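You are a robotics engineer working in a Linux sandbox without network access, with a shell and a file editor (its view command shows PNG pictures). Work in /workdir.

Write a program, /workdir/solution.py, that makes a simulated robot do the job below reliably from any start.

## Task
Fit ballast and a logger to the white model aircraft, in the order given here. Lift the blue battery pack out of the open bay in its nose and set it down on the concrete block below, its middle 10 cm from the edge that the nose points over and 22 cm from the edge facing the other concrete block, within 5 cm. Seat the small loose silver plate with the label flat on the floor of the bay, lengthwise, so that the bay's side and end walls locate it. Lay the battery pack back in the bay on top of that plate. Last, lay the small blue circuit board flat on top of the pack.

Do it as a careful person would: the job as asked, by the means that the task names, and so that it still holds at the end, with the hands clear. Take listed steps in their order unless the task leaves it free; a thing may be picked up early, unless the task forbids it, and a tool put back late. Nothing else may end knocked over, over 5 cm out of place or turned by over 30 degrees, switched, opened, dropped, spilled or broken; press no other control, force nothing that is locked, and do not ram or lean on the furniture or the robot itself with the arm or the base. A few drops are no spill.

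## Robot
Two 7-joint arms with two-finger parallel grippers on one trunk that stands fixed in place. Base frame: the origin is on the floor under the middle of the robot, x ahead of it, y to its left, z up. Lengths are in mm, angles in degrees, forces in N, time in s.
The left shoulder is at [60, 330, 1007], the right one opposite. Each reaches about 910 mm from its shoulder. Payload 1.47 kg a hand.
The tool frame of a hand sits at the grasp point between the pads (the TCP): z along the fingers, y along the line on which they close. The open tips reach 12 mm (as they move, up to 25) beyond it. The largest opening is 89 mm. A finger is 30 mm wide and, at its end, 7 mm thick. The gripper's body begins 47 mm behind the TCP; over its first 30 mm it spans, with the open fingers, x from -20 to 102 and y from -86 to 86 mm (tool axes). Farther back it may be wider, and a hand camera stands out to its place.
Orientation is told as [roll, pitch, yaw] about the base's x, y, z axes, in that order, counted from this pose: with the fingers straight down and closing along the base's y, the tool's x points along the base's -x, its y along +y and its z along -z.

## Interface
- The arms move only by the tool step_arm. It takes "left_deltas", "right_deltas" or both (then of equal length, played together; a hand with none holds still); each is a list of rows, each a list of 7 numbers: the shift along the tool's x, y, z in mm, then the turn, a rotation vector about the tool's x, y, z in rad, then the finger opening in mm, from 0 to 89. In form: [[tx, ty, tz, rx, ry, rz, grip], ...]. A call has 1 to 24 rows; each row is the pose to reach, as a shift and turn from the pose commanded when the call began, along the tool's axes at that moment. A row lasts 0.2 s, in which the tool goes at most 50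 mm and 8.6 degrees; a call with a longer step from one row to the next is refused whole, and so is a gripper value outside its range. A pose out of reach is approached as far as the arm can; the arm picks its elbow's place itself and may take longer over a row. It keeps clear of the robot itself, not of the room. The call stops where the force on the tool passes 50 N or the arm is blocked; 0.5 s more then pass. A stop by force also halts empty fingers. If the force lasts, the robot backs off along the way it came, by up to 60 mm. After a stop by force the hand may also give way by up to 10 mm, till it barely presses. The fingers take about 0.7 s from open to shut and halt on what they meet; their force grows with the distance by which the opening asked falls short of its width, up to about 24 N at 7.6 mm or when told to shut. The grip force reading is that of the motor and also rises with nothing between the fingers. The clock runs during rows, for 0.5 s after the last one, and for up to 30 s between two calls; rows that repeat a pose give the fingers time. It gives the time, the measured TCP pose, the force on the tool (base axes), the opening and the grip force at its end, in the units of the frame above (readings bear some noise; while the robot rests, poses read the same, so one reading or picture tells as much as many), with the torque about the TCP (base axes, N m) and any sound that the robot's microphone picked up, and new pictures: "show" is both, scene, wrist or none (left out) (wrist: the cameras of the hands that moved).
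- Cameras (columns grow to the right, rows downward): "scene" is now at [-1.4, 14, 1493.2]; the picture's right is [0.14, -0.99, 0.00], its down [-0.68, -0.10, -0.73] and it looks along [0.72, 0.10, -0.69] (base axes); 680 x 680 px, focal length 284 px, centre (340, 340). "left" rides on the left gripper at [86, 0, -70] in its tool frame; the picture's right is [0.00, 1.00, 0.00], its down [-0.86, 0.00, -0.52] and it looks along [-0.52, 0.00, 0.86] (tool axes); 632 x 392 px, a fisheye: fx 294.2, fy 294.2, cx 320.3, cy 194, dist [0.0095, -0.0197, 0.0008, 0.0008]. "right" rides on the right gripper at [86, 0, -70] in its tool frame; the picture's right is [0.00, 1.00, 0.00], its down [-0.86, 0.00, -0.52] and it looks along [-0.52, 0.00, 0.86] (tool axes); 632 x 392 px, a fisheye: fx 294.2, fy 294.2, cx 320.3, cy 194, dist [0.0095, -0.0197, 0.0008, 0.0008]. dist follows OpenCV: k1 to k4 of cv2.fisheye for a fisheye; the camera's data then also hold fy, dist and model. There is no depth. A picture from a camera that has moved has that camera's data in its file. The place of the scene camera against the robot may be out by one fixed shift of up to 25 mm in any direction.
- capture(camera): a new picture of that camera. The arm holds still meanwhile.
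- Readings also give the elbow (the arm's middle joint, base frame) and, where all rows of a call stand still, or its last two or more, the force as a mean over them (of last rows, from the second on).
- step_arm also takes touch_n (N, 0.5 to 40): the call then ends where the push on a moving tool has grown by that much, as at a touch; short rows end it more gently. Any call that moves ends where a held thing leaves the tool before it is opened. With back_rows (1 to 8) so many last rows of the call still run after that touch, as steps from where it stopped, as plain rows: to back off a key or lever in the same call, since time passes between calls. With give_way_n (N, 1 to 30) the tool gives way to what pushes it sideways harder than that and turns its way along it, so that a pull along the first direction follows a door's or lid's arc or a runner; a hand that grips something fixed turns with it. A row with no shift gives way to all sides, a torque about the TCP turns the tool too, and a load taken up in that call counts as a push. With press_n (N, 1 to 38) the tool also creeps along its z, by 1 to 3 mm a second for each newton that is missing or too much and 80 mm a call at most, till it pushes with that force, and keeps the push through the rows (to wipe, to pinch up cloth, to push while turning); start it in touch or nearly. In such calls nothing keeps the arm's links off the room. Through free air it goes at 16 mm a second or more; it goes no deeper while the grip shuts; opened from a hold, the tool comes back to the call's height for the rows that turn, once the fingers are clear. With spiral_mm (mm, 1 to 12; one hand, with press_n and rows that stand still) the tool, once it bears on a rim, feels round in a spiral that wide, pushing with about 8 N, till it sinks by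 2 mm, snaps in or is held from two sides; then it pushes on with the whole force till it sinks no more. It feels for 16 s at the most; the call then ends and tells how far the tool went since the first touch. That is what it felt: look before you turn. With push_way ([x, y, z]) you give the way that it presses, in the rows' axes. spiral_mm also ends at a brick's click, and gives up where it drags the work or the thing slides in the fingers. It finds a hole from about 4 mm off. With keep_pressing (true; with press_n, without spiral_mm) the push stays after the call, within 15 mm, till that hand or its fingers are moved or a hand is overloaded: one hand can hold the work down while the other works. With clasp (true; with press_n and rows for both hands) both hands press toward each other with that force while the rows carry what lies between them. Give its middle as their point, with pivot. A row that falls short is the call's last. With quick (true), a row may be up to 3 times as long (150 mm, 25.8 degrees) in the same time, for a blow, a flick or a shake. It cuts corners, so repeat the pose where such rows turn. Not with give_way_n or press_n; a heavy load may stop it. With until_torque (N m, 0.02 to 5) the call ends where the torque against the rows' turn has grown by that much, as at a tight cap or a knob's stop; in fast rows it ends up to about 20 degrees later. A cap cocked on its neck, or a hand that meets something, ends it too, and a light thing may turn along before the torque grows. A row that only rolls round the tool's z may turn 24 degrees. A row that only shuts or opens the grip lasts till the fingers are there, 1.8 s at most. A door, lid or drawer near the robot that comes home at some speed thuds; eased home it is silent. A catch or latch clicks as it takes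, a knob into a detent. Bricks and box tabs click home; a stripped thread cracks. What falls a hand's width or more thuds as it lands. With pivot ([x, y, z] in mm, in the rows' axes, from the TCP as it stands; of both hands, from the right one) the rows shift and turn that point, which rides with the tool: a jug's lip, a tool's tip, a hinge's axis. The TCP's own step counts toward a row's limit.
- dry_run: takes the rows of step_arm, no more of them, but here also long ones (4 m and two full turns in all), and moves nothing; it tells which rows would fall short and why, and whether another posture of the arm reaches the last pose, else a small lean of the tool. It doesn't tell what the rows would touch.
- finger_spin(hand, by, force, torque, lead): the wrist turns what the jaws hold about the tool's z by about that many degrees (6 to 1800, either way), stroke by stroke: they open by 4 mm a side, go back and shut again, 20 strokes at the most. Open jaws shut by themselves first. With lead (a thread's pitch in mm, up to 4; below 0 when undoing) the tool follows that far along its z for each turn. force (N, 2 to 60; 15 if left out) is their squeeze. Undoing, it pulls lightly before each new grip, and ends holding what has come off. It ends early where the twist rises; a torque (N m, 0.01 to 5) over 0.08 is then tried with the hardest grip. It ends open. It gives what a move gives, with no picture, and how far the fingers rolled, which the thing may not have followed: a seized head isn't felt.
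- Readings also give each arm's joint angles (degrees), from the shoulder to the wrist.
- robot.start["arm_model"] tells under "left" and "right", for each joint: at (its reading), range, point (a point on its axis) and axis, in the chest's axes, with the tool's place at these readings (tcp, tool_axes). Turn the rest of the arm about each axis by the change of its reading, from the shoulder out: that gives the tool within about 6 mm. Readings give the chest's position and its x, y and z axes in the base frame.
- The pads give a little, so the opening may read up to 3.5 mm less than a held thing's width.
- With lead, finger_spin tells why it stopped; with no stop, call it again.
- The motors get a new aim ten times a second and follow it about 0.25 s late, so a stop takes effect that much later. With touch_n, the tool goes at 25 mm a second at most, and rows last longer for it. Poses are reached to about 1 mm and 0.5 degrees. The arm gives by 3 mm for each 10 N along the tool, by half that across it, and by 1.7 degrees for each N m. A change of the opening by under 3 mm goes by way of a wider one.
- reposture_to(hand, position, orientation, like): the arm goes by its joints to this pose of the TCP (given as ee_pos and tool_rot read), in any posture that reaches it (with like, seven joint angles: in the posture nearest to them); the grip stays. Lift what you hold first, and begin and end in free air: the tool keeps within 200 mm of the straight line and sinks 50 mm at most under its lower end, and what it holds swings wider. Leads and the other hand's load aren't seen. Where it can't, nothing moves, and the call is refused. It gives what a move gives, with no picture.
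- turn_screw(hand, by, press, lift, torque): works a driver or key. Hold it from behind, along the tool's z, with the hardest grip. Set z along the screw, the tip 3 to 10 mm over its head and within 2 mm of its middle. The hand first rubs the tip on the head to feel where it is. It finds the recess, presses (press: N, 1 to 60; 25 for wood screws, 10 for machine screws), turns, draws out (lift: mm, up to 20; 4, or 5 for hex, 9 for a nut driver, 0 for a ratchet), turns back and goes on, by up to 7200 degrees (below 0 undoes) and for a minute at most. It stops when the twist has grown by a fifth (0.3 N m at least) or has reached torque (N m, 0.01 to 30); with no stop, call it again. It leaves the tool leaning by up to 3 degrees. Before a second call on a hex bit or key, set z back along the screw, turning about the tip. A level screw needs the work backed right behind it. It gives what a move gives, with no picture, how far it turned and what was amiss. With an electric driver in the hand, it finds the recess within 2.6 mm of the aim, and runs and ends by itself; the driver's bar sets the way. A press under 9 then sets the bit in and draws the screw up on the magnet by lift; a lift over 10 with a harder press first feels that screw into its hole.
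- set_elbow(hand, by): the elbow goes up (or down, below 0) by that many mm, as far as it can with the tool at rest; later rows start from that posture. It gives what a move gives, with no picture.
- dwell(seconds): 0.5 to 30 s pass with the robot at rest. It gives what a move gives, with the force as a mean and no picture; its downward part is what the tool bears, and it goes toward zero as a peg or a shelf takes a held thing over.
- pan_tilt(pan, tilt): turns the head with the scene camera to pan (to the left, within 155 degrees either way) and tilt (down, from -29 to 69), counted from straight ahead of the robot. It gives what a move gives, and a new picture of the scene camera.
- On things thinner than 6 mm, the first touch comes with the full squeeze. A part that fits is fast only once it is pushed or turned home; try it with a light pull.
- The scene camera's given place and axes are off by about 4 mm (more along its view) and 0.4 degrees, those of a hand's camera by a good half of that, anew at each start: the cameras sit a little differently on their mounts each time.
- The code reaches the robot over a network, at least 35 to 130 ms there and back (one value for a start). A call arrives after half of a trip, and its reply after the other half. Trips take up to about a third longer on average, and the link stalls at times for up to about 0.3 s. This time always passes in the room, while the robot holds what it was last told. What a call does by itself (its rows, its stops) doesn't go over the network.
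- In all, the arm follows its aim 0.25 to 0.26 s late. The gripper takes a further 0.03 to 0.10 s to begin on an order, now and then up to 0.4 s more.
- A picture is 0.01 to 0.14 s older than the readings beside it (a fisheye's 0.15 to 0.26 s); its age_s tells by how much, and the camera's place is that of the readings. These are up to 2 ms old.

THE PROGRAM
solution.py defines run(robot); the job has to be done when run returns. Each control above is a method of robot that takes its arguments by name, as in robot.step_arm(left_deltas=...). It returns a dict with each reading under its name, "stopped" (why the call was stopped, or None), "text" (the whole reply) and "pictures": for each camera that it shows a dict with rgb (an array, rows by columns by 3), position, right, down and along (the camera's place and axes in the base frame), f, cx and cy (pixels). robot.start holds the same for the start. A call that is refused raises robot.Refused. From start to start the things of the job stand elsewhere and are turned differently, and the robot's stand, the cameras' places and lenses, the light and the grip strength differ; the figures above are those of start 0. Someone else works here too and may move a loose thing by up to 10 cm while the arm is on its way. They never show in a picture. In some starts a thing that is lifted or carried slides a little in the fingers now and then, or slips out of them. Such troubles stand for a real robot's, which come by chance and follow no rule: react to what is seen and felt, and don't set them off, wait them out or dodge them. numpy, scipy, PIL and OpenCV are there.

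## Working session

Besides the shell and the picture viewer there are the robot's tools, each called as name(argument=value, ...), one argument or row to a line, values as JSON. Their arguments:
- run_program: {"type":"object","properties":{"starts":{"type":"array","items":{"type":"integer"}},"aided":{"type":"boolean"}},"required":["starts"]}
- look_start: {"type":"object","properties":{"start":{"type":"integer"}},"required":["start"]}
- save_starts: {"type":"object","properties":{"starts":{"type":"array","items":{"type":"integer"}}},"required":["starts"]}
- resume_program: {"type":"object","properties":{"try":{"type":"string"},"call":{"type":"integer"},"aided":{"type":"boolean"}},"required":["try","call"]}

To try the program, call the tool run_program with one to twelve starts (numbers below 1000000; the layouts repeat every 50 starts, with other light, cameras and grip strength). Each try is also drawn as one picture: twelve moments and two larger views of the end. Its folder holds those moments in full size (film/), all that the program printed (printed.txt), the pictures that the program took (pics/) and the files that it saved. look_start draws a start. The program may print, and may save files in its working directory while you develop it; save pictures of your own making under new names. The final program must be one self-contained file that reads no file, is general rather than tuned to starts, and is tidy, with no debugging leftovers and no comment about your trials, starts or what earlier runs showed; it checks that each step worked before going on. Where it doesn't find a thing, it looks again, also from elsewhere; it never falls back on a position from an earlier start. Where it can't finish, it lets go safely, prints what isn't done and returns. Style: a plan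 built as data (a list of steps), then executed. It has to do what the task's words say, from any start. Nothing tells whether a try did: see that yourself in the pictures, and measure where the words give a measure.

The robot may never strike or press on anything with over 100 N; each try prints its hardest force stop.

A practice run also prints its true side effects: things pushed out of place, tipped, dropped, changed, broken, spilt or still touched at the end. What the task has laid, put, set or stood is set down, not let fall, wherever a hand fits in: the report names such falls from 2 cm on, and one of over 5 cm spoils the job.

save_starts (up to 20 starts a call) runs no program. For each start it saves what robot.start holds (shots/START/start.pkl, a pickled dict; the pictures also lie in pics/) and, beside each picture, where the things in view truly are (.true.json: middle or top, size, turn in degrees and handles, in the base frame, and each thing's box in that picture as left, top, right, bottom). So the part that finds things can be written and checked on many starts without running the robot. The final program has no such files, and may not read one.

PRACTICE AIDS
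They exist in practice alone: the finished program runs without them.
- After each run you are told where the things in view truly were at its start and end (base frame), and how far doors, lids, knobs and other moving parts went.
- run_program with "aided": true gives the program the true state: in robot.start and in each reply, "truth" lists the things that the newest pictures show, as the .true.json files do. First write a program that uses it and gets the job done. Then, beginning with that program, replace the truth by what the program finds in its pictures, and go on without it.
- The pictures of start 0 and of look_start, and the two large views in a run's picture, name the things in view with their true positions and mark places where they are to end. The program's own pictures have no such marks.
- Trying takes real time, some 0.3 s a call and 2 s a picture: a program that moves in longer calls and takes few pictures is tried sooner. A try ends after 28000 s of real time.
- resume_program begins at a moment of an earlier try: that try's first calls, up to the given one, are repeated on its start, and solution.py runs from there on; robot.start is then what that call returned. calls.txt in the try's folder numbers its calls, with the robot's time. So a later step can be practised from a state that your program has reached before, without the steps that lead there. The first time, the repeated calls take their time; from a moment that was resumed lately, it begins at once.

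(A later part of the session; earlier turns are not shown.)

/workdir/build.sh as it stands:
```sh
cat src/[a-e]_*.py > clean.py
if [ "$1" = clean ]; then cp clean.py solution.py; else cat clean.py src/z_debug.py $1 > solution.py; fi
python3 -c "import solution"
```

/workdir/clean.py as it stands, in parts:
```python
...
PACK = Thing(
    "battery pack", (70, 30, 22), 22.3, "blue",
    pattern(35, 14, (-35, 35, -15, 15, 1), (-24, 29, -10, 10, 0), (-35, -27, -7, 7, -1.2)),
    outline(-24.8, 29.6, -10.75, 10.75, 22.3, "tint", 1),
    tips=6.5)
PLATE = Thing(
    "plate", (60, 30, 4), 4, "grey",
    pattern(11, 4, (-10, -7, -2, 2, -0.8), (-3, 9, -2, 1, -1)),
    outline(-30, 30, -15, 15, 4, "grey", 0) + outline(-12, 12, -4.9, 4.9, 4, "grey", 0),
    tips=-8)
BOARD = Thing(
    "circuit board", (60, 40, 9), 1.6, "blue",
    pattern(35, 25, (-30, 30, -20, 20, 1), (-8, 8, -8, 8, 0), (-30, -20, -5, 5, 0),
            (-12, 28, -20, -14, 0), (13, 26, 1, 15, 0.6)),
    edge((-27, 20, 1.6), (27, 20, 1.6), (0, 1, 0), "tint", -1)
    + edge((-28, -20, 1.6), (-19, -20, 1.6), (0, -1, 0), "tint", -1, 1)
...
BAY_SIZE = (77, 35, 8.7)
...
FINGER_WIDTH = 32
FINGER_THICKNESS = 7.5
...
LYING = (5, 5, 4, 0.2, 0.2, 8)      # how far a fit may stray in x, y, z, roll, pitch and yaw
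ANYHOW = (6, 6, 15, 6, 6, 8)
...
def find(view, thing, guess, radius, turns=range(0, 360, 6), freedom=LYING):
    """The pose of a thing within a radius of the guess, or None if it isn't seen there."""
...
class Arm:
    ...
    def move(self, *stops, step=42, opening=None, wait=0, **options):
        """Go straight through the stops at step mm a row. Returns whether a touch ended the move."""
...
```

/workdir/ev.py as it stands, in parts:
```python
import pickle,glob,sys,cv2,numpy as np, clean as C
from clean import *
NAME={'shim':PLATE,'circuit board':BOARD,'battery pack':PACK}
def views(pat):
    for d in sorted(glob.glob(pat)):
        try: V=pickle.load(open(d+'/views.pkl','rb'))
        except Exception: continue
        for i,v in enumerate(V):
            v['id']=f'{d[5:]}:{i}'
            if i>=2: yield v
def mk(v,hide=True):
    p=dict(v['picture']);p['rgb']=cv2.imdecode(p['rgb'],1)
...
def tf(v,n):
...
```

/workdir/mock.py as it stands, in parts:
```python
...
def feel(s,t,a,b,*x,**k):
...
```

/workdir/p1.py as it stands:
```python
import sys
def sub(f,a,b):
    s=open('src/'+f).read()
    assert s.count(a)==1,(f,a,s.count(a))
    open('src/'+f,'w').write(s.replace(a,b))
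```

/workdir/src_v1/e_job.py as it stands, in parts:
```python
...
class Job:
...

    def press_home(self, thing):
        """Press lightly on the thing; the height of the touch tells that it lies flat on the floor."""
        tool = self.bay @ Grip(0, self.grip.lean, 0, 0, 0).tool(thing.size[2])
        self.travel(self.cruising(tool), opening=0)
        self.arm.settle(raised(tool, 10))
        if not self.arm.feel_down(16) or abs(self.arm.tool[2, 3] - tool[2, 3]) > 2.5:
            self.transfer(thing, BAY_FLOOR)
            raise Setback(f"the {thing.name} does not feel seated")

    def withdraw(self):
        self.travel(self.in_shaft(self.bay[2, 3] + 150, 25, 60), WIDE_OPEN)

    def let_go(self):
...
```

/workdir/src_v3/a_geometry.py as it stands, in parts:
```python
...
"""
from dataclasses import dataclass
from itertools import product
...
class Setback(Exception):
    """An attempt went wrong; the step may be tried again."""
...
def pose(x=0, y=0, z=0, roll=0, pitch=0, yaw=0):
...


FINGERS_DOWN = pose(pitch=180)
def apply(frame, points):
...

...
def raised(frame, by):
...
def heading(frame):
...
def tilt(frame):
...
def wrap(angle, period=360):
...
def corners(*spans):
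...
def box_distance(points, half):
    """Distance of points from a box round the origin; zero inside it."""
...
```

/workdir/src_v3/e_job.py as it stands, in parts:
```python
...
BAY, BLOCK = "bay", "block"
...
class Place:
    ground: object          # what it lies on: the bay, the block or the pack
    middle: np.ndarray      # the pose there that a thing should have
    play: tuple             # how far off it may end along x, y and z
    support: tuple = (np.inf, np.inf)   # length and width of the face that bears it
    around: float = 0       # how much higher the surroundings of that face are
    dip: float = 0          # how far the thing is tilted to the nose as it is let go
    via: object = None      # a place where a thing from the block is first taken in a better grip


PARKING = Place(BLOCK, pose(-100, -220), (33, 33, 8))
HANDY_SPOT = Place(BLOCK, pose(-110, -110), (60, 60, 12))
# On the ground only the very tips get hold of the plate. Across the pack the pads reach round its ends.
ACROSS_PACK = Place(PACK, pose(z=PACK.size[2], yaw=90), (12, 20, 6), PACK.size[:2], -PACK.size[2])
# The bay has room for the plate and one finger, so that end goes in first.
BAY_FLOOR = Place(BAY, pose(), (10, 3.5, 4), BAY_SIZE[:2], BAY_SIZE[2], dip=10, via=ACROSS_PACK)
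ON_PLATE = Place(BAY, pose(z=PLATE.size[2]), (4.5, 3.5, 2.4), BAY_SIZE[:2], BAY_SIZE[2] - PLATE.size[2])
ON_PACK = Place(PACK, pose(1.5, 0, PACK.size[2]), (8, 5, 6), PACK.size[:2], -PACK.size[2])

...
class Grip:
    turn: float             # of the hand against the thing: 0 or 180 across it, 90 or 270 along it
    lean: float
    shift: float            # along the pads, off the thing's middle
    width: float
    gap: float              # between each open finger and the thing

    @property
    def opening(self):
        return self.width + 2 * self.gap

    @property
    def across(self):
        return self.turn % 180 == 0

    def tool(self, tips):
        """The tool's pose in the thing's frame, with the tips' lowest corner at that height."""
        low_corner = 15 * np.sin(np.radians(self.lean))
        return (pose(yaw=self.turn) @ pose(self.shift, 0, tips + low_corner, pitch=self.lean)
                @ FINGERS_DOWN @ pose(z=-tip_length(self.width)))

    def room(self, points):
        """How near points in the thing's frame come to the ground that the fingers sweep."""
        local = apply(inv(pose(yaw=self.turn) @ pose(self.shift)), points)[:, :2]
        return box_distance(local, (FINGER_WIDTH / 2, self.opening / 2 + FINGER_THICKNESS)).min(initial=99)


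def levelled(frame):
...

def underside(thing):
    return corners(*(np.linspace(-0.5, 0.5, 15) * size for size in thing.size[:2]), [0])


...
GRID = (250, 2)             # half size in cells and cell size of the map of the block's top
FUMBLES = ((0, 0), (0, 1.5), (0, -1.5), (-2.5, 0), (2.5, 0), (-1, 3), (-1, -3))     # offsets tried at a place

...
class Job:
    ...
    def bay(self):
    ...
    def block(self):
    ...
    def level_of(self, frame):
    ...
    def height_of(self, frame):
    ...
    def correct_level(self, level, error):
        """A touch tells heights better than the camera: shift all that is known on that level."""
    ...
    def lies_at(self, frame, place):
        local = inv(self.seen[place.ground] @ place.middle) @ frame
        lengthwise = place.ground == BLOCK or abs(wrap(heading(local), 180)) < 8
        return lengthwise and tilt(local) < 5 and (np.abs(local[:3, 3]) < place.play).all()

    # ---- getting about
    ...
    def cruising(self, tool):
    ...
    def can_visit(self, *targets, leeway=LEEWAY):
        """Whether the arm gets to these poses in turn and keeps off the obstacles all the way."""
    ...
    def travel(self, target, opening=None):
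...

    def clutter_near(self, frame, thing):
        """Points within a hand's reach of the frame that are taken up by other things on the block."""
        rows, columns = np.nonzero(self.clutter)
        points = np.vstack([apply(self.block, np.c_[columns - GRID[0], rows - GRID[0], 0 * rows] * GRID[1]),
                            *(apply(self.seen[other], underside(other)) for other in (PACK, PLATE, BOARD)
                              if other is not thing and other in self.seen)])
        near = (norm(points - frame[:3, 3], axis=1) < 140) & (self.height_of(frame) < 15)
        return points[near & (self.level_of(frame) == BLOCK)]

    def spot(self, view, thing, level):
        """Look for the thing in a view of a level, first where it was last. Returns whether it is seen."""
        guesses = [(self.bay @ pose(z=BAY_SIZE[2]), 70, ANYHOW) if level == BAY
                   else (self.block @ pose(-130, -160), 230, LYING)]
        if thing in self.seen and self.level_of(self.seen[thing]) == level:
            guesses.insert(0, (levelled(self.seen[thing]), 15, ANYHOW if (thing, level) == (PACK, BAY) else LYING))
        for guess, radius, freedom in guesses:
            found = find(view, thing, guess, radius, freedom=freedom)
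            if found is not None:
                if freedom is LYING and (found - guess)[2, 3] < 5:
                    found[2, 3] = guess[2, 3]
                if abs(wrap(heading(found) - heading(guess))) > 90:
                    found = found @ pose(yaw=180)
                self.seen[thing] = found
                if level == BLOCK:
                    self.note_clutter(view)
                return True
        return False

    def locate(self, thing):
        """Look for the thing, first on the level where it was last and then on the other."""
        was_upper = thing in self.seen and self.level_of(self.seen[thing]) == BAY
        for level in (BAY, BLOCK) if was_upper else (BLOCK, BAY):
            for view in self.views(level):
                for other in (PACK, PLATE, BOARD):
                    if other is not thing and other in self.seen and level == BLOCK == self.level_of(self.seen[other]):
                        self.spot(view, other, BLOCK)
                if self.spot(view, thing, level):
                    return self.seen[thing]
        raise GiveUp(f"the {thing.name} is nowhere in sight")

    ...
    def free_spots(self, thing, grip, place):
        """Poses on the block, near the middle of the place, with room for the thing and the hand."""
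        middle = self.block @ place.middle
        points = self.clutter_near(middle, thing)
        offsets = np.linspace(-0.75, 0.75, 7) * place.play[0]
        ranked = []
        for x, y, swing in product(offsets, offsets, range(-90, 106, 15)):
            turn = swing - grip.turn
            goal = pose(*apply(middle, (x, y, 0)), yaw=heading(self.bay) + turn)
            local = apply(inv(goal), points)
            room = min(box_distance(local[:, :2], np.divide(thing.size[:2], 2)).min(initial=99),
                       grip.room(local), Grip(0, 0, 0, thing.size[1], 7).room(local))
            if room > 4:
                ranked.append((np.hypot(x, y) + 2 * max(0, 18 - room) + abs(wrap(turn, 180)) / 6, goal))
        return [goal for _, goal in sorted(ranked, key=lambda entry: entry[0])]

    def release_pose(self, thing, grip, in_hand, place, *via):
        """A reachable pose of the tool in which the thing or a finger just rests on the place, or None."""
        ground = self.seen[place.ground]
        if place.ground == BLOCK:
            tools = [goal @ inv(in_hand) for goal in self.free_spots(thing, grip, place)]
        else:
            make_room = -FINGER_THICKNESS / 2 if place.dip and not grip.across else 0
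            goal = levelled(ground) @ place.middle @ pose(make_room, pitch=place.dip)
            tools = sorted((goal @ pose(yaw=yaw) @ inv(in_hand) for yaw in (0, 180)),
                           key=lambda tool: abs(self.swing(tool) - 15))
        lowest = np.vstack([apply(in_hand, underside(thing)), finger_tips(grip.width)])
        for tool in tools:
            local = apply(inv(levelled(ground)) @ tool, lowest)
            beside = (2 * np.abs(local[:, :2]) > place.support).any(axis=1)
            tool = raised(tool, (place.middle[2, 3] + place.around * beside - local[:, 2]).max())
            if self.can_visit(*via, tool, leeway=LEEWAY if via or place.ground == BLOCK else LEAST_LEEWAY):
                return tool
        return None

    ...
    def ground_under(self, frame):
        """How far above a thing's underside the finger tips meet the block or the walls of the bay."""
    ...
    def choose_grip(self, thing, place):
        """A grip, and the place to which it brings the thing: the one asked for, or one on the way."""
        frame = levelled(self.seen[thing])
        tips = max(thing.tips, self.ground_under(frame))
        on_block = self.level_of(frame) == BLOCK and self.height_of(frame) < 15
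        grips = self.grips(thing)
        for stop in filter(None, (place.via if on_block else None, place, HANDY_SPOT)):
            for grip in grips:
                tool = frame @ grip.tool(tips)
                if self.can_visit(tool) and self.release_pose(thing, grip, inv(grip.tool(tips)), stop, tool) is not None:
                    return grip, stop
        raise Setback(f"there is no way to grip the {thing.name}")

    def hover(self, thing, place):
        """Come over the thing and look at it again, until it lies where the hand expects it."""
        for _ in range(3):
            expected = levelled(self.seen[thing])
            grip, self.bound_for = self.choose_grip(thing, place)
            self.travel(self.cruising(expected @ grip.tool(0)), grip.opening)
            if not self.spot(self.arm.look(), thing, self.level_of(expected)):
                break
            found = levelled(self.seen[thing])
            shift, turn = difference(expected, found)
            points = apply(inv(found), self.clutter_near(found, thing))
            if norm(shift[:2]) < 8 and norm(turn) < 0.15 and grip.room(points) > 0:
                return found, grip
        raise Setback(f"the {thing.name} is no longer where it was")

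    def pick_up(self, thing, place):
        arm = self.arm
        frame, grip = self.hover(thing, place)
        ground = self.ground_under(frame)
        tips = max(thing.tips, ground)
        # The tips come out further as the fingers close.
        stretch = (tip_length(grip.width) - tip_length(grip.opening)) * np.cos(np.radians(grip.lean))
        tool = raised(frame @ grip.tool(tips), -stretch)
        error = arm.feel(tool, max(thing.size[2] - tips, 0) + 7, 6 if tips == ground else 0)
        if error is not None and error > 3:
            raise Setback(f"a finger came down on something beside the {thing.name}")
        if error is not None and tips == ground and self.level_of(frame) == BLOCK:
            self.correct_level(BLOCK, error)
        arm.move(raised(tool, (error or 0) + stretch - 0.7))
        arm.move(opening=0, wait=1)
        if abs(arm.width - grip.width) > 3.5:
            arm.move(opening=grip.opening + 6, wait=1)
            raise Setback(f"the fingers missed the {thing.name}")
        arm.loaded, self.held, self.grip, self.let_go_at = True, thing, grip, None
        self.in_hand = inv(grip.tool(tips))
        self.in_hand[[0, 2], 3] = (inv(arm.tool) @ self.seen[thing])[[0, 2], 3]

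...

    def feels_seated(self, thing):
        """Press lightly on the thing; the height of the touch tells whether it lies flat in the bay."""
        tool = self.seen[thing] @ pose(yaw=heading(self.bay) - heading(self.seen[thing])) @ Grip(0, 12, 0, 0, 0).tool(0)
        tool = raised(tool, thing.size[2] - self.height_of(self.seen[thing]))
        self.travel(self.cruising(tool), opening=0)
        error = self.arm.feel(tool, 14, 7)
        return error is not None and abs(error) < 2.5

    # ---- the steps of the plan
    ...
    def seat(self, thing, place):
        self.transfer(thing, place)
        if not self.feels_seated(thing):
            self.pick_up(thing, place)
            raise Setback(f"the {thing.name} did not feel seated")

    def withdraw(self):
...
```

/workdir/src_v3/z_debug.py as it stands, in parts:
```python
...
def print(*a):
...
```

View /workdir/start0/pics/000_scene.png

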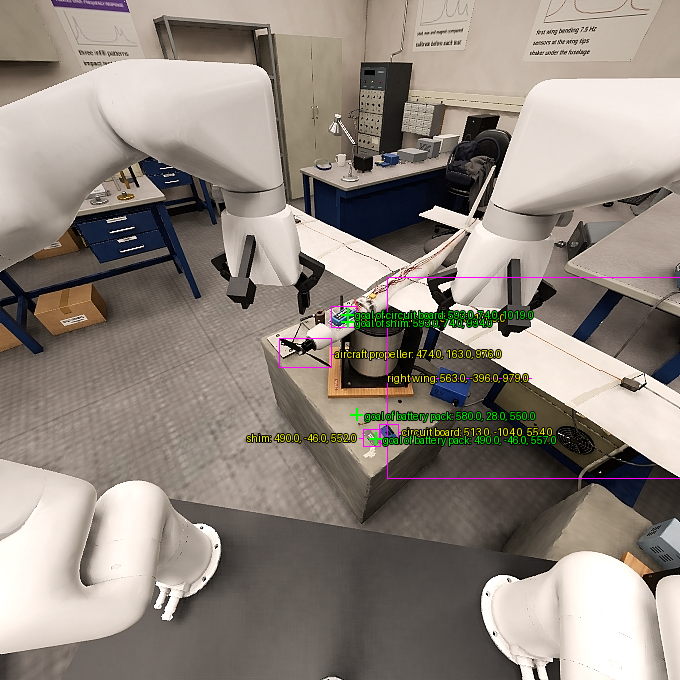

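```bash
cd /workdir; cat > e4.py <<'EOF'
from p1 import sub
J='e_job.py'
sub('a_geometry.py','from dataclasses import dataclass','from dataclasses import dataclass, replace')
sub(J,"    play: tuple             # how far off it may end along x, y and z","    play: tuple             # how far off it may end along x, y and z, in tilt and in heading")
sub(J,"(33, 33, 8))","(33, 33, 8, 10, 180))")
sub(J,"(60, 60, 12))","(60, 60, 12, 10, 180))")
sub(J,"(12, 20, 6),","(12, 20, 6, 10, 8),")
sub(J,"(10, 3.5, 4),","(10, 3.5, 4, 5, 8),")
sub(J,"(4.5, 3.5, 2.4),","(4.5, 3.5, 2.4, 5, 8),")
sub(J,"(8, 5, 6),","(8, 5, 6, 5, 8),")
sub(J,"""    gap: float              # between each open finger and the thing
""","""    gap: float              # between each open finger and the thing
    tips: float = 0         # height of the tips' lowest corner over the thing's underside
    over: float = 2         # how much higher the tips may come down on something else
""")
sub(J,'''    def tool(self, tips):
        """The tool's pose in the thing's frame, with the tips' lowest corner at that height."""
        low_corner = 15 * np.sin(np.radians(self.lean))
        return (pose(yaw=self.turn) @ pose(self.shift, 0, tips + low_corner, pitch=self.lean)''','''    @property
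    def tool(self):
        """The tool's pose in the thing's frame."""
        low_corner = 15 * np.sin(np.radians(self.lean))
        return (pose(yaw=self.turn) @ pose(self.shift, 0, self.tips + low_corner, pitch=self.lean)''')
sub(J,'''        """How near points in the thing's frame come to the ground that the fingers sweep."""
        local = apply(inv(pose(yaw=self.turn) @ pose(self.shift)), points)[:, :2]
        return box_distance(local, (FINGER_WIDTH / 2, self.opening / 2 + FINGER_THICKNESS)).min(initial=99)
''','''        """How near points in the thing's frame come to the space that the fingers sweep."""
        local = apply(inv(pose(yaw=self.turn) @ pose(self.shift)), points[points[:, 2] > self.tips + self.over])
        sweep = self.gap + FINGER_THICKNESS
        from_finger = np.abs(local[:, :2]) - (0, (self.width + sweep) / 2)
        return box_distance(from_finger, (FINGER_WIDTH / 2, sweep / 2)).min(initial=99)
''')
sub(J,'''def underside(thing):
    return corners(*(np.linspace(-0.5, 0.5, 15) * size for size in thing.size[:2]), [0])
''','''def footprint(thing, height=0):
    return corners(*(np.linspace(-0.5, 0.5, 15) * size for size in thing.size[:2]), [height])
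''')
sub(J,'''        lengthwise = place.ground == BLOCK or abs(wrap(heading(local), 180)) < 8
        return lengthwise and tilt(local) < 5 and (np.abs(local[:3, 3]) < place.play).all()
''','''        return (np.abs([*local[:3, 3], tilt(local), wrap(heading(local), 180)]) < place.play).all()
''')
sub(J,'''    def clutter_near(self, frame, thing):
        """Points within a hand's reach of the frame that are taken up by other things on the block."""
        rows, columns = np.nonzero(self.clutter)
        points = np.vstack([apply(self.block, np.c_[columns - GRID[0], rows - GRID[0], 0 * rows] * GRID[1]),
                            *(apply(self.seen[other], underside(other)) for other in (PACK, PLATE, BOARD)
                              if other is not thing and other in self.seen)])
        near = (norm(points - frame[:3, 3], axis=1) < 140) & (self.height_of(frame) < 15)
        return points[near & (self.level_of(frame) == BLOCK)]
''','''    def others(self, thing):
        return [other for other in (PACK, PLATE, BOARD) if other is not thing and other in self.seen]

    def clutter_near(self, frame, thing):
        """Points on the tops of all other things within a hand's reach of the frame."""
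        rows, columns = (np.array(np.nonzero(self.clutter)) - GRID[0]) * GRID[1]
        points = np.vstack([apply(self.block, np.c_[columns, rows, np.full(len(rows), CLUTTER_HEIGHT)]),
                            *(apply(levelled(self.seen[other]), footprint(other, other.size[2]))
                              for other in self.others(thing))])
        return points[norm(points - frame[:3, 3], axis=1) < 140]

    def resting(self, thing, frame):
        """The frame set on the ground or on what lies under its middle, whichever suits its height."""
        points = self.clutter_near(frame, thing)
        beneath = norm(points[:, :2] - frame[:2, 3], axis=1) < 5
        heights = np.r_[self.seen[self.level_of(frame)][2, 3], points[beneath, 2]] - frame[2, 3]
        return raised(frame, min(heights, key=abs))
''')
sub(J,'''        guesses = [(self.bay @ pose(z=BAY_SIZE[2]), 70, ANYHOW) if level == BAY
                   else (self.block @ pose(-130, -160), 230, LYING)]
        if thing in self.seen and self.level_of(self.seen[thing]) == level:
            guesses.insert(0, (levelled(self.seen[thing]), 15, ANYHOW if (thing, level) == (PACK, BAY) else LYING))
        for guess, radius, freedom in guesses:
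            found = find(view, thing, guess, radius, freedom=freedom)
            if found is not None:
                if freedom is LYING and (found - guess)[2, 3] < 5:
                    found[2, 3] = guess[2, 3]
                if abs(wrap(heading(found) - heading(guess))) > 90:
                    found = found @ pose(yaw=180)
                self.seen[thing] = found
''','''        guesses = [(self.bay @ pose(z=BAY_SIZE[2]), 70, ANYHOW) if level == BAY
                   else (self.block @ pose(-130, -160), 230, ANYHOW)]
        if thing in self.seen and self.level_of(self.seen[thing]) == level:
            guesses.insert(0, (levelled(self.seen[thing]), 15, ANYHOW if thing is PACK or level == BLOCK else LYING))
        for guess, radius, freedom in guesses:
            found = find(view, thing, guess, radius, freedom=freedom)
            if found is not None:
                if abs(wrap(heading(found) - heading(guess))) > 90:
                    found = found @ pose(yaw=180)
                self.seen[thing] = found if (thing, level) == (PACK, BAY) else self.resting(thing, found)
''')
sub(J,'''                for other in (PACK, PLATE, BOARD):
                    if other is not thing and other in self.seen and level == BLOCK == self.level_of(self.seen[other]):
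''','''                for other in self.others(thing):
                    if level == BLOCK == self.level_of(self.seen[other]):
''')
sub(J,"apply(in_hand, underside(thing))","apply(in_hand, footprint(thing))")
sub(J,'''        ranked = []
        for turn, shift in product((0, 180, 90, 270), (0, -7, 7, -14, 14)):
            width = thing.size[1] if turn % 180 == 0 else thing.size[0]
            if self.level_of(frame) == BLOCK and self.height_of(frame) > 15 and turn % 180 == 0:
                continue
            swing = abs(self.swing(frame @ pose(yaw=turn) @ FINGERS_DOWN) - 15)
            gaps = [gap for gap in ((3,) if self.level_of(frame) == BAY else (7, 5, 3, 2))
                    if Grip(turn, 0, shift, width, gap).room(points) > 2]
            ranked += [(lean + abs(shift) + (7 - gap) ** 2 + swing / 20 + width / 3, Grip(turn, lean, shift, width, gap))
                       for gap in gaps[:1] for lean in (0, 5, 10, 15, 20, 30, 40)]
''','''        deep = max(thing.tips, self.ground_under(frame))
        gaps = (3,) if self.level_of(frame) == BAY else (7, 5, 3, 2)
        ranked = []
        for turn, shift in product((0, 180, 90, 270), (0, -7, 7, -14, 14)):
            width = thing.size[1] if turn % 180 == 0 else thing.size[0]
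            options = [Grip(turn, 0, shift, width, gap, tips, over)
                       for tips, over in ((deep, 2), (max(deep, 0), 10)) for gap in gaps]
            grip = next((option for option in options if option.room(points) > 2), None)
            if grip is not None:
                swing = abs(self.swing(frame @ grip.tool) - 15)
                cost = abs(shift) + (7 - grip.gap) ** 2 + swing / 20 + width / 3 + 10 * grip.over
                ranked += [(cost + lean, replace(grip, lean=lean)) for lean in (0, 5, 10, 15, 20, 30, 40)]
''')
sub(J,'''        tips = max(thing.tips, self.ground_under(frame))
        on_block = self.level_of(frame) == BLOCK and self.height_of(frame) < 15
        grips = self.grips(thing)
        for stop in filter(None, (place.via if on_block else None, place, HANDY_SPOT)):
            for grip in grips:
                tool = frame @ grip.tool(tips)
                if self.can_visit(tool) and self.release_pose(thing, grip, inv(grip.tool(tips)), stop, tool) is not None:
''','''        grips = self.grips(thing)
        regrip = self.level_of(frame) == BLOCK and any(grip.across or grip.tips > thing.tips for grip in grips[:1])
        for stop in filter(None, (place.via if regrip else None, place, HANDY_SPOT)):
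            for grip in grips:
                tool = frame @ grip.tool
                if self.can_visit(tool) and self.release_pose(thing, grip, inv(grip.tool), stop, tool) is not None:
''')
sub(J,"expected @ grip.tool(0))","expected @ grip.tool)")
sub(J,'''        ground = self.ground_under(frame)
        tips = max(thing.tips, ground)
        # The tips''','''        # The tips''')
sub(J,'''        tool = raised(frame @ grip.tool(tips), -stretch)
        error = arm.feel(tool, max(thing.size[2] - tips, 0) + 7, 6 if tips == ground else 0)
        if error is not None and error > 3:
            raise Setback(f"a finger came down on something beside the {thing.name}")
        if error is not None and tips == ground and self.level_of(frame) == BLOCK:
            self.correct_level(BLOCK, error)
        arm.move(raised(tool, (error or 0) + stretch - 0.7))
''','''        tool = raised(frame @ grip.tool, -stretch)
        error = arm.feel(tool, max(thing.size[2] - grip.tips, 0) + 7, 6 if grip.tips > thing.tips else 0) or 0
        if error > grip.over + 5:
            raise Setback(f"a finger came down on something beside the {thing.name}")
        arm.move(raised(tool, error + stretch - 0.7))
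''')
sub(J,'''        arm.loaded, self.held, self.grip, self.let_go_at = True, thing, grip, None
        self.in_hand = inv(grip.tool(tips))
''','''        if grip.over < 10 and grip.tips == self.ground_under(frame) and self.level_of(frame) == BLOCK:
            self.correct_level(BLOCK, error)
        arm.loaded, self.held, self.grip, self.let_go_at = True, thing, grip, None
        self.in_hand = inv(grip.tool)
''')
sub(J,'''    def feels_seated(self, thing):
        """Press lightly on the thing; the height of the touch tells whether it lies flat in the bay."""
        tool = self.seen[thing] @ pose(yaw=heading(self.bay) - heading(self.seen[thing])) @ Grip(0, 12, 0, 0, 0).tool(0)
        tool = raised(tool, thing.size[2] - self.height_of(self.seen[thing]))
        self.travel(self.cruising(tool), opening=0)
        error = self.arm.feel(tool, 14, 7)
        return error is not None and abs(error) < 2.5
''','''    def press_home(self, thing):
        """Feel with the shut fingers whether the thing lies flat in the bay; if so, slide it to the middle."""
        off_middle = (inv(self.bay) @ self.seen[thing])[0, 3]
        fingers = Grip(0, 12, 0, 0, 0, thing.size[2]).tool
        tool = self.bay @ pose(off_middle) @ fingers
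        self.travel(self.cruising(tool), opening=0)
        error = self.arm.feel(tool, 14, 7)
        if error is None or error > 3:
            return False
        self.arm.move(raised(tool, error - 1), raised(self.bay @ fingers, error - 1), step=2)
        return True
''')
sub(J,'''        if not self.feels_seated(thing):
            self.pick_up(thing, place)
            raise Setback(f"the {thing.name} did not feel seated")
''','''        if not self.press_home(thing):
            self.pick_up(thing, place)
            raise Setback(f"the {thing.name} did not feel seated")
        if not self.lies_at(self.locate(thing), place):
            raise Setback(f"the {thing.name} did not stay in its place")
''')
sub(J,"FUMBLES =","CLUTTER_HEIGHT = 12         # taken for whatever else lies there\nFUMBLES =")
EOF
python3 e4.py; sed -i 's/underside(/footprint(/g' mock.py; sh build.sh; cat mk2.sh; time sh mk2.sh "[0]"; grep -c ^ok v/m.txt; grep FAIL v/m.txt; head -5 v/m.txt
```

```text
export OMP_NUM_THREADS=1; python3 mock.py 1 "range(0,20)" "$1" > v/m1.txt 2>&1 &  python3 mock.py 1 "range(20,40)" "$1" > v/m2.txt 2>&1; wait; cat v/m1.txt v/m2.txt > v/m.txt
40
ok   0 0 [593, 74] j4 65 cl 21 cpu 0.4 ba(0,0,0,3)>PARKIN pl(0,0,0,7)>ACROSS pl(90,0,0,7)>BAY_FL ba(0,0,0,7)>ON_PLA ci(0,0,0,7)>ON_PAC
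ok   1 0 [663, 145] j4 47 cl 20 cpu 0.4 ba(0,0,0,3)>PARKIN pl(0,0,0,7)>ACROSS pl(270,0,0,7)>BAY_FL ba(0,0,0,7)>ON_PLA ci(180,0,0,7)>ON_PAC
ok   2 0 [593, 145] j4 75 cl 19 cpu 0.4 ba(0,0,0,3)>PARKIN pl(0,0,0,7)>ACROSS pl(90,0,0,7)>BAY_FL ba(0,0,0,7)>ON_PLA ci(0,0,0,7)>ON_PAC
ok   3 0 [593, 74] j4 65 cl 20 cpu 0.4 ba(0,0,0,3)>PARKIN pl(0,0,0,7)>ACROSS pl(90,0,0,7)>BAY_FL ba(0,0,0,7)>ON_PLA ci(0,0,0,7)>ON_PAC
ok   4 0 [628, 109] j4 58 cl 26 cpu 0.4 ba(0,0,0,3)>PARKIN pl(0,0,0,7)>ACROSS pl(90,0,0,7)>BAY_FL ba(0,0,0,7)>ON_PLA ci(180,0,0,7)>ON_PAC
real	0m47.282s
user	1m30.174s
sys	0m3.207s
```

```bash
cd /workdir; cat ev2.py; for r in 009_start7 010_start27 010_start29 010_start18; do echo == $r; grep -n "slipped" -A7 runs/$r/log.txt | grep -E "find|slip" | cut -c1-210| head -6; done
```

```text
from ev import *
import collections
R=collections.defaultdict(list)
N={'plate':'shim'}
F={'L':LYING,'A':ANYHOW,'M':(5,5,4,1,1,8)}
for v in views(sys.argv[1]):
    vw=None
    for who,name,g,rad,a,k,res in v['finds']:
        if res is None or who[:5] not in('locat','hover') or rad>20: continue
        n=N.get(name,name); T=tf(v,n)
        if T is None: continue
        vw=vw or mk(v); tt=v['truth'][n]['tilt']
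        for fn,fr in F.items():
            r=find(vw,NAME[n],g,rad,turns=[wrap(heading(res)-heading(g))//6*6+d for d in (0,6)],freedom=fr)
            if r is None: print('none',v['id'],n,fn);continue
            e=(r-T)[:3,3]; row=[np.hypot(*e[:2]),e[2],tilt(r)]
            if tt>2: print('tilted',v['id'],n,tt,fn,np.round(row,1))
            else: R[n,who[:5],'bay' if T[2,3]>900 else 'blk',fn].append(row)
for k in sorted(R):
    A=np.array(R[k]); print(*k,len(A),'xy',np.round(np.percentile(A[:,0],[50,95,100]),1),'z',np.round(np.percentile(A[:,1],[0,5,50,95,100]),1),'tilt',np.round(np.percentile(A[:,2],[50,95,100]),1))
== 009_start7
72:  73.4 ## Setback: the load slipped out of the fingers
76-  80.0 find locate15 v 11 battery pack [583.0, 35.1, 559.0, 0.0, -0.0, 131.3] s 0.71 m 0.71 true [584.0, 34.0, 561.0] -139.0 0 ERR [-1.   1.1 -2. ]
77-  80.0 find locate15 v 11 circuit board [547.4, -71.7, 551.5, -0.0, -0.0, -133.1] s 0.87 m 1.0 true [547.0, -72.0, 554.0] 47.0 0 ERR [ 0.4  0.3 -2.5]
78-  80.0 find locate15 v 11 plate None s 0.48 m None true [575.0, 39.0, 574.0] -128.0 0
79-  80.0 find locate230 v 11 plate [575.1, 40.6, 570.8, -0.0, 0.1, -127.6] s 0.93 m 0.92 true [575.0, 39.0, 574.0] -128.0 0 ERR [ 0.1  1.6 -3.2]
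== 010_start27
40:  44.4 ## Setback: the load slipped out of the fingers
43-  50.6 find locate15 v 7 battery pack None s 0.19 m None true [582.0, 101.0, 561.0] -147.0 0
44-  50.6 find locate70 v 7 battery pack None s 0.48 m None true [582.0, 101.0, 561.0] -147.0 0
47-  53.0 find locate15 v 8 battery pack None s 0.28 m None true [582.0, 101.0, 561.0] -147.0 0
121: 136.3 ## Setback: the load slipped out of the fingers
125- 140.3 find locate15 v 18 battery pack [584.7, 100.6, 557.0, 0.1, -0.0, 130.8] s 0.83 m 1.0 true [584.0, 100.0, 561.0] -139.0 0 ERR [ 0.7  0.6 -4. ]
== 010_start29
99: 107.4 ## Setback: the load slipped out of the fingers
102- 110.0 find locate15 v 14 battery pack [621.2, 66.3, 555.4, 0.1, -0.0, 130.8] s 0.82 m 1.0 true [620.0, 64.0, 561.0] -139.0 0 ERR [ 1.2  2.3 -5.6]
103- 110.0 find locate15 v 14 circuit board [557.0, -58.7, 551.5, 0.0, -0.0, 66.1] s 0.7 m 0.88 true [556.0, -58.0, 554.0] -114.0 0 ERR [ 1.  -0.7 -2.5]
104- 110.0 find locate15 v 14 plate None s 0.34 m None true [572.0, -38.0, 561.0] -112.0 0
105- 110.0 find locate230 v 14 plate [572.8, -38.2, 559.4, 0.0, 0.0, -111.8] s 0.94 m 0.98 true [572.0, -38.0, 561.0] -112.0 0 ERR [ 0.8 -0.2 -1.6]
== 010_start18
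47:  43.9 ## Setback: the load slipped out of the fingers
50-  49.2 find locate15 v 7 battery pack None s 0.19 m None true [620.0, 21.0, 563.0] 57.0 9
51-  49.2 find locate70 v 7 battery pack None s 0.51 m None true [620.0, 21.0, 563.0] 57.0 9
54-  51.5 find locate15 v 8 battery pack None s 0.29 m None true [620.0, 21.0, 563.0] 57.0 9
```

```bash
cd /workdir; cat ev.py; cat > ev3.py <<'EOF'
from ev import *
N={'plate':'shim'}
for v in views(sys.argv[1]):
    vw=None
    for who,name,g,rad,a,k,res in v['finds']:
        if who[:5] not in('locat','hover') or g[2,3]>900: continue
        n=N.get(name,name); T=tf(v,n)
        if T is None or T[2,3]>900: continue
        tt=v['truth'][n]['tilt']
        if tt<2 and T[2,3]<552 and not (res is None and rad>100): continue
        vw=vw or mk(v)
        r=find(vw,NAME[n],g,rad,freedom=ANYHOW)
        print(v['id'],who,n,'tilt',tt,'z',T[2,3],'old',None if res is None else np.round((res-T)[:3,3],1),'new',None if r is None else (np.round((r@pose(z=NAME[n].size[2]/2)-T@pose(z=NAME[n].size[2]/2))[:3,3],1),round(tilt(r))))
EOF
for r in 009_start7 010_start27 010_start29 010_start18 010_start26 010_start23; do python3 ev3.py "runs/$r" | head -7; done
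```

```text
import pickle,glob,sys,cv2,numpy as np, clean as C
from clean import *
NAME={'shim':PLATE,'circuit board':BOARD,'battery pack':PACK}
def views(pat):
    for d in sorted(glob.glob(pat)):
        try: V=pickle.load(open(d+'/views.pkl','rb'))
        except Exception: continue
        for i,v in enumerate(V):
            v['id']=f'{d[5:]}:{i}'
            if i>=2: yield v
def mk(v,hide=True):
    p=dict(v['picture']);p['rgb']=cv2.imdecode(p['rgb'],1)
    return View(p,v['camera'],[apply(v['tool'],b) for b in hand_boxes(v['width'])] if hide else [])
def tf(v,n):
    t=v['truth'].get(n)
    if not t: return None
    c=t['centre'];return pose(c[0],c[1],c[2]-{'shim':2,'circuit board':4 if c[2]<600 else 4.5,'battery pack':11}[n],yaw=t['yaw']-(90 if n=='battery pack' else 0))
S={}
_b,_f=C.best_match,C.fit_edges
def b(*a,**k):
    r=_b(*a,**k);S['s']=r[1];S['m']=0;return r
def f(*a,**k):
    r=_f(*a,**k);S['m']=r[1];return r
C.best_match=b;C.fit_edges=f
009_start7:11 locate15 shim tilt 0 z 572.0 old None new None
009_start7:11 locate230 shim tilt 0 z 572.0 old [  0.1   1.6 -21.7] new (array([-0.1,  1.3, -2.6]), 0)
009_start7:12 locate15 shim tilt 0 z 572.0 old [  0.1   1.3 -21.7] new (array([-0. ,  1.1, -2.5]), 0)
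009_start7:13 locate15 shim tilt 0 z 572.0 old [  0.    1.2 -21.7] new (array([-0.1,  1. , -2.8]), 0)
009_start7:14 locate15 shim tilt 0 z 572.0 old [ -0.1   1.1 -21.7] new (array([-0.3,  0.9, -2.6]), 0)
009_start7:15 locate15 shim tilt 0 z 572.0 old [  0.2   1.5 -21.7] new (array([ 0. ,  1.3, -2.3]), 2)
009_start7:16 locate15 shim tilt 0 z 572.0 old [  0.1   1.3 -21.7] new (array([-0.2,  1. , -2.6]), 2)
010_start27:16 locate15 shim tilt 0 z 572.0 old [ 0.3 -0.9  0.4] new (array([ 0.4, -0.8, -1.4]), 0)
010_start27:17 hover15 shim tilt 0 z 572.0 old [-0.2 -0.3  0.4] new (array([-0.3, -0.1, -1.6]), 1)
010_start27:18 locate15 shim tilt 0 z 559.0 old None new None
010_start27:18 locate230 shim tilt 0 z 559.0 old [ 1.2 -0.6 -1.5] new (array([ 1.3, -0.6, -1.6]), 1)
010_start27:19 locate15 shim tilt 0 z 559.0 old [ 0.9 -0.7 -1.5] new (array([ 1.1, -0.7, -1.9]), 2)
010_start27:20 locate15 shim tilt 0 z 559.0 old [ 0.8 -0.5 -1.5] new (array([ 0.8, -0.5, -1.1]), 1)
010_start27:21 locate15 shim tilt 0 z 559.0 old [ 1.  -0.5 -1.5] new (array([ 1. , -0.5, -1.6]), 1)
010_start29:12 locate15 shim tilt 0 z 572.0 old [ 0.  -1.5  0.5] new (array([-0.1, -1.7, -0.1]), 0)
010_start29:13 hover15 shim tilt 0 z 572.0 old [-0.7  0.1  0.5] new (array([-0.8,  0.2, -2.2]), 1)
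010_start29:14 locate15 shim tilt 0 z 559.0 old None new None
010_start29:14 locate230 shim tilt 0 z 559.0 old [ 0.8 -0.2 -1.6] new (array([ 0.7, -0.2, -1.1]), 1)
010_start29:15 locate15 shim tilt 0 z 559.0 old [ 0.7 -0.2 -1.6] new (array([ 0.8, -0.3, -1.5]), 2)
010_start29:16 locate15 shim tilt 0 z 559.0 old [ 0.5 -0.3 -1.6] new (array([ 0.5, -0.3, -1.1]), 1)
010_start29:17 locate15 shim tilt 0 z 559.0 old [ 0.5 -0.3 -1.6] new (array([ 0.4, -0.3,  0. ]), 1)
010_start18:9 locate230 battery pack tilt 9 z 552.0 old [ 0.5 -1.8 -5.2] new (array([ 1. , -0.8, -2.1]), 6)
010_start18:10 hover15 battery pack tilt 9 z 552.0 old [-10.7 -11.4  -5.2] new (array([ -5.4,  -6.6, -10.5]), 4)
010_start18:11 locate15 battery pack tilt 9 z 552.0 old [ 0.3 -2.3 -5.2] new (array([ 0.8, -1.4, -1.3]), 5)
010_start18:12 hover15 battery pack tilt 9 z 552.0 old [-11.6 -11.5  -5.2] new (array([1.4, 0.2, 0.5]), 10)
010_start18:13 locate15 battery pack tilt 9 z 552.0 old [ 0.2 -1.9 -5.2] new (array([ 0.7, -0.9, -1.9]), 6)
010_start18:14 hover15 battery pack tilt 9 z 552.0 old [-11.2 -11.1  -5.2] new (array([ -5.5,  -6.2, -10.1]), 5)
010_start18:15 locate15 battery pack tilt 9 z 552.0 old [ 0.5 -2.1 -5.2] new (array([ 1.1, -0.9, -2.5]), 6)
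010_start26:9 locate230 battery pack tilt 13 z 553.0 old [ 1.2 -2.5 -4.1] new (array([ 1.3, -1.4, -1.7]), 5)
010_start26:10 hover15 battery pack tilt 13 z 553.0 old [-0.1 -2.1 -4.1] new (array([ 2.2, -0.2,  0.9]), 12)
010_start23:9 locate15 circuit board tilt 180 z 0.0 old None new None
010_start23:9 locate230 circuit board tilt 180 z 0.0 old None new None
010_start23:11 locate15 circuit board tilt 180 z 0.0 old None new None
010_start23:11 locate230 circuit board tilt 180 z 0.0 old None new None
010_start23:14 locate15 circuit board tilt 180 z 0.0 old None new None
010_start23:14 locate230 circuit board tilt 180 z 0.0 old None new None
010_start23:15 locate15 circuit board tilt 180 z 0.0 old None new None
```

```bash
cd /workdir; cat > e5.py <<'EOF'
from p1 import sub
J='e_job.py'
sub(J,"guesses.insert(0, (levelled(self.seen[thing]), 15,","guesses.insert(0, (self.seen[thing], 15,")
sub(J,"""                self.seen[thing] = found if (thing, level) == (PACK, BAY) else self.resting(thing, found)
""","""                if tilt(found) < 5:
                    found = levelled(found if (thing, level) == (PACK, BAY) else self.resting(thing, found))
                self.seen[thing] = found
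""")
EOF
python3 e5.py; sh build.sh
```

```text
(no output)
```

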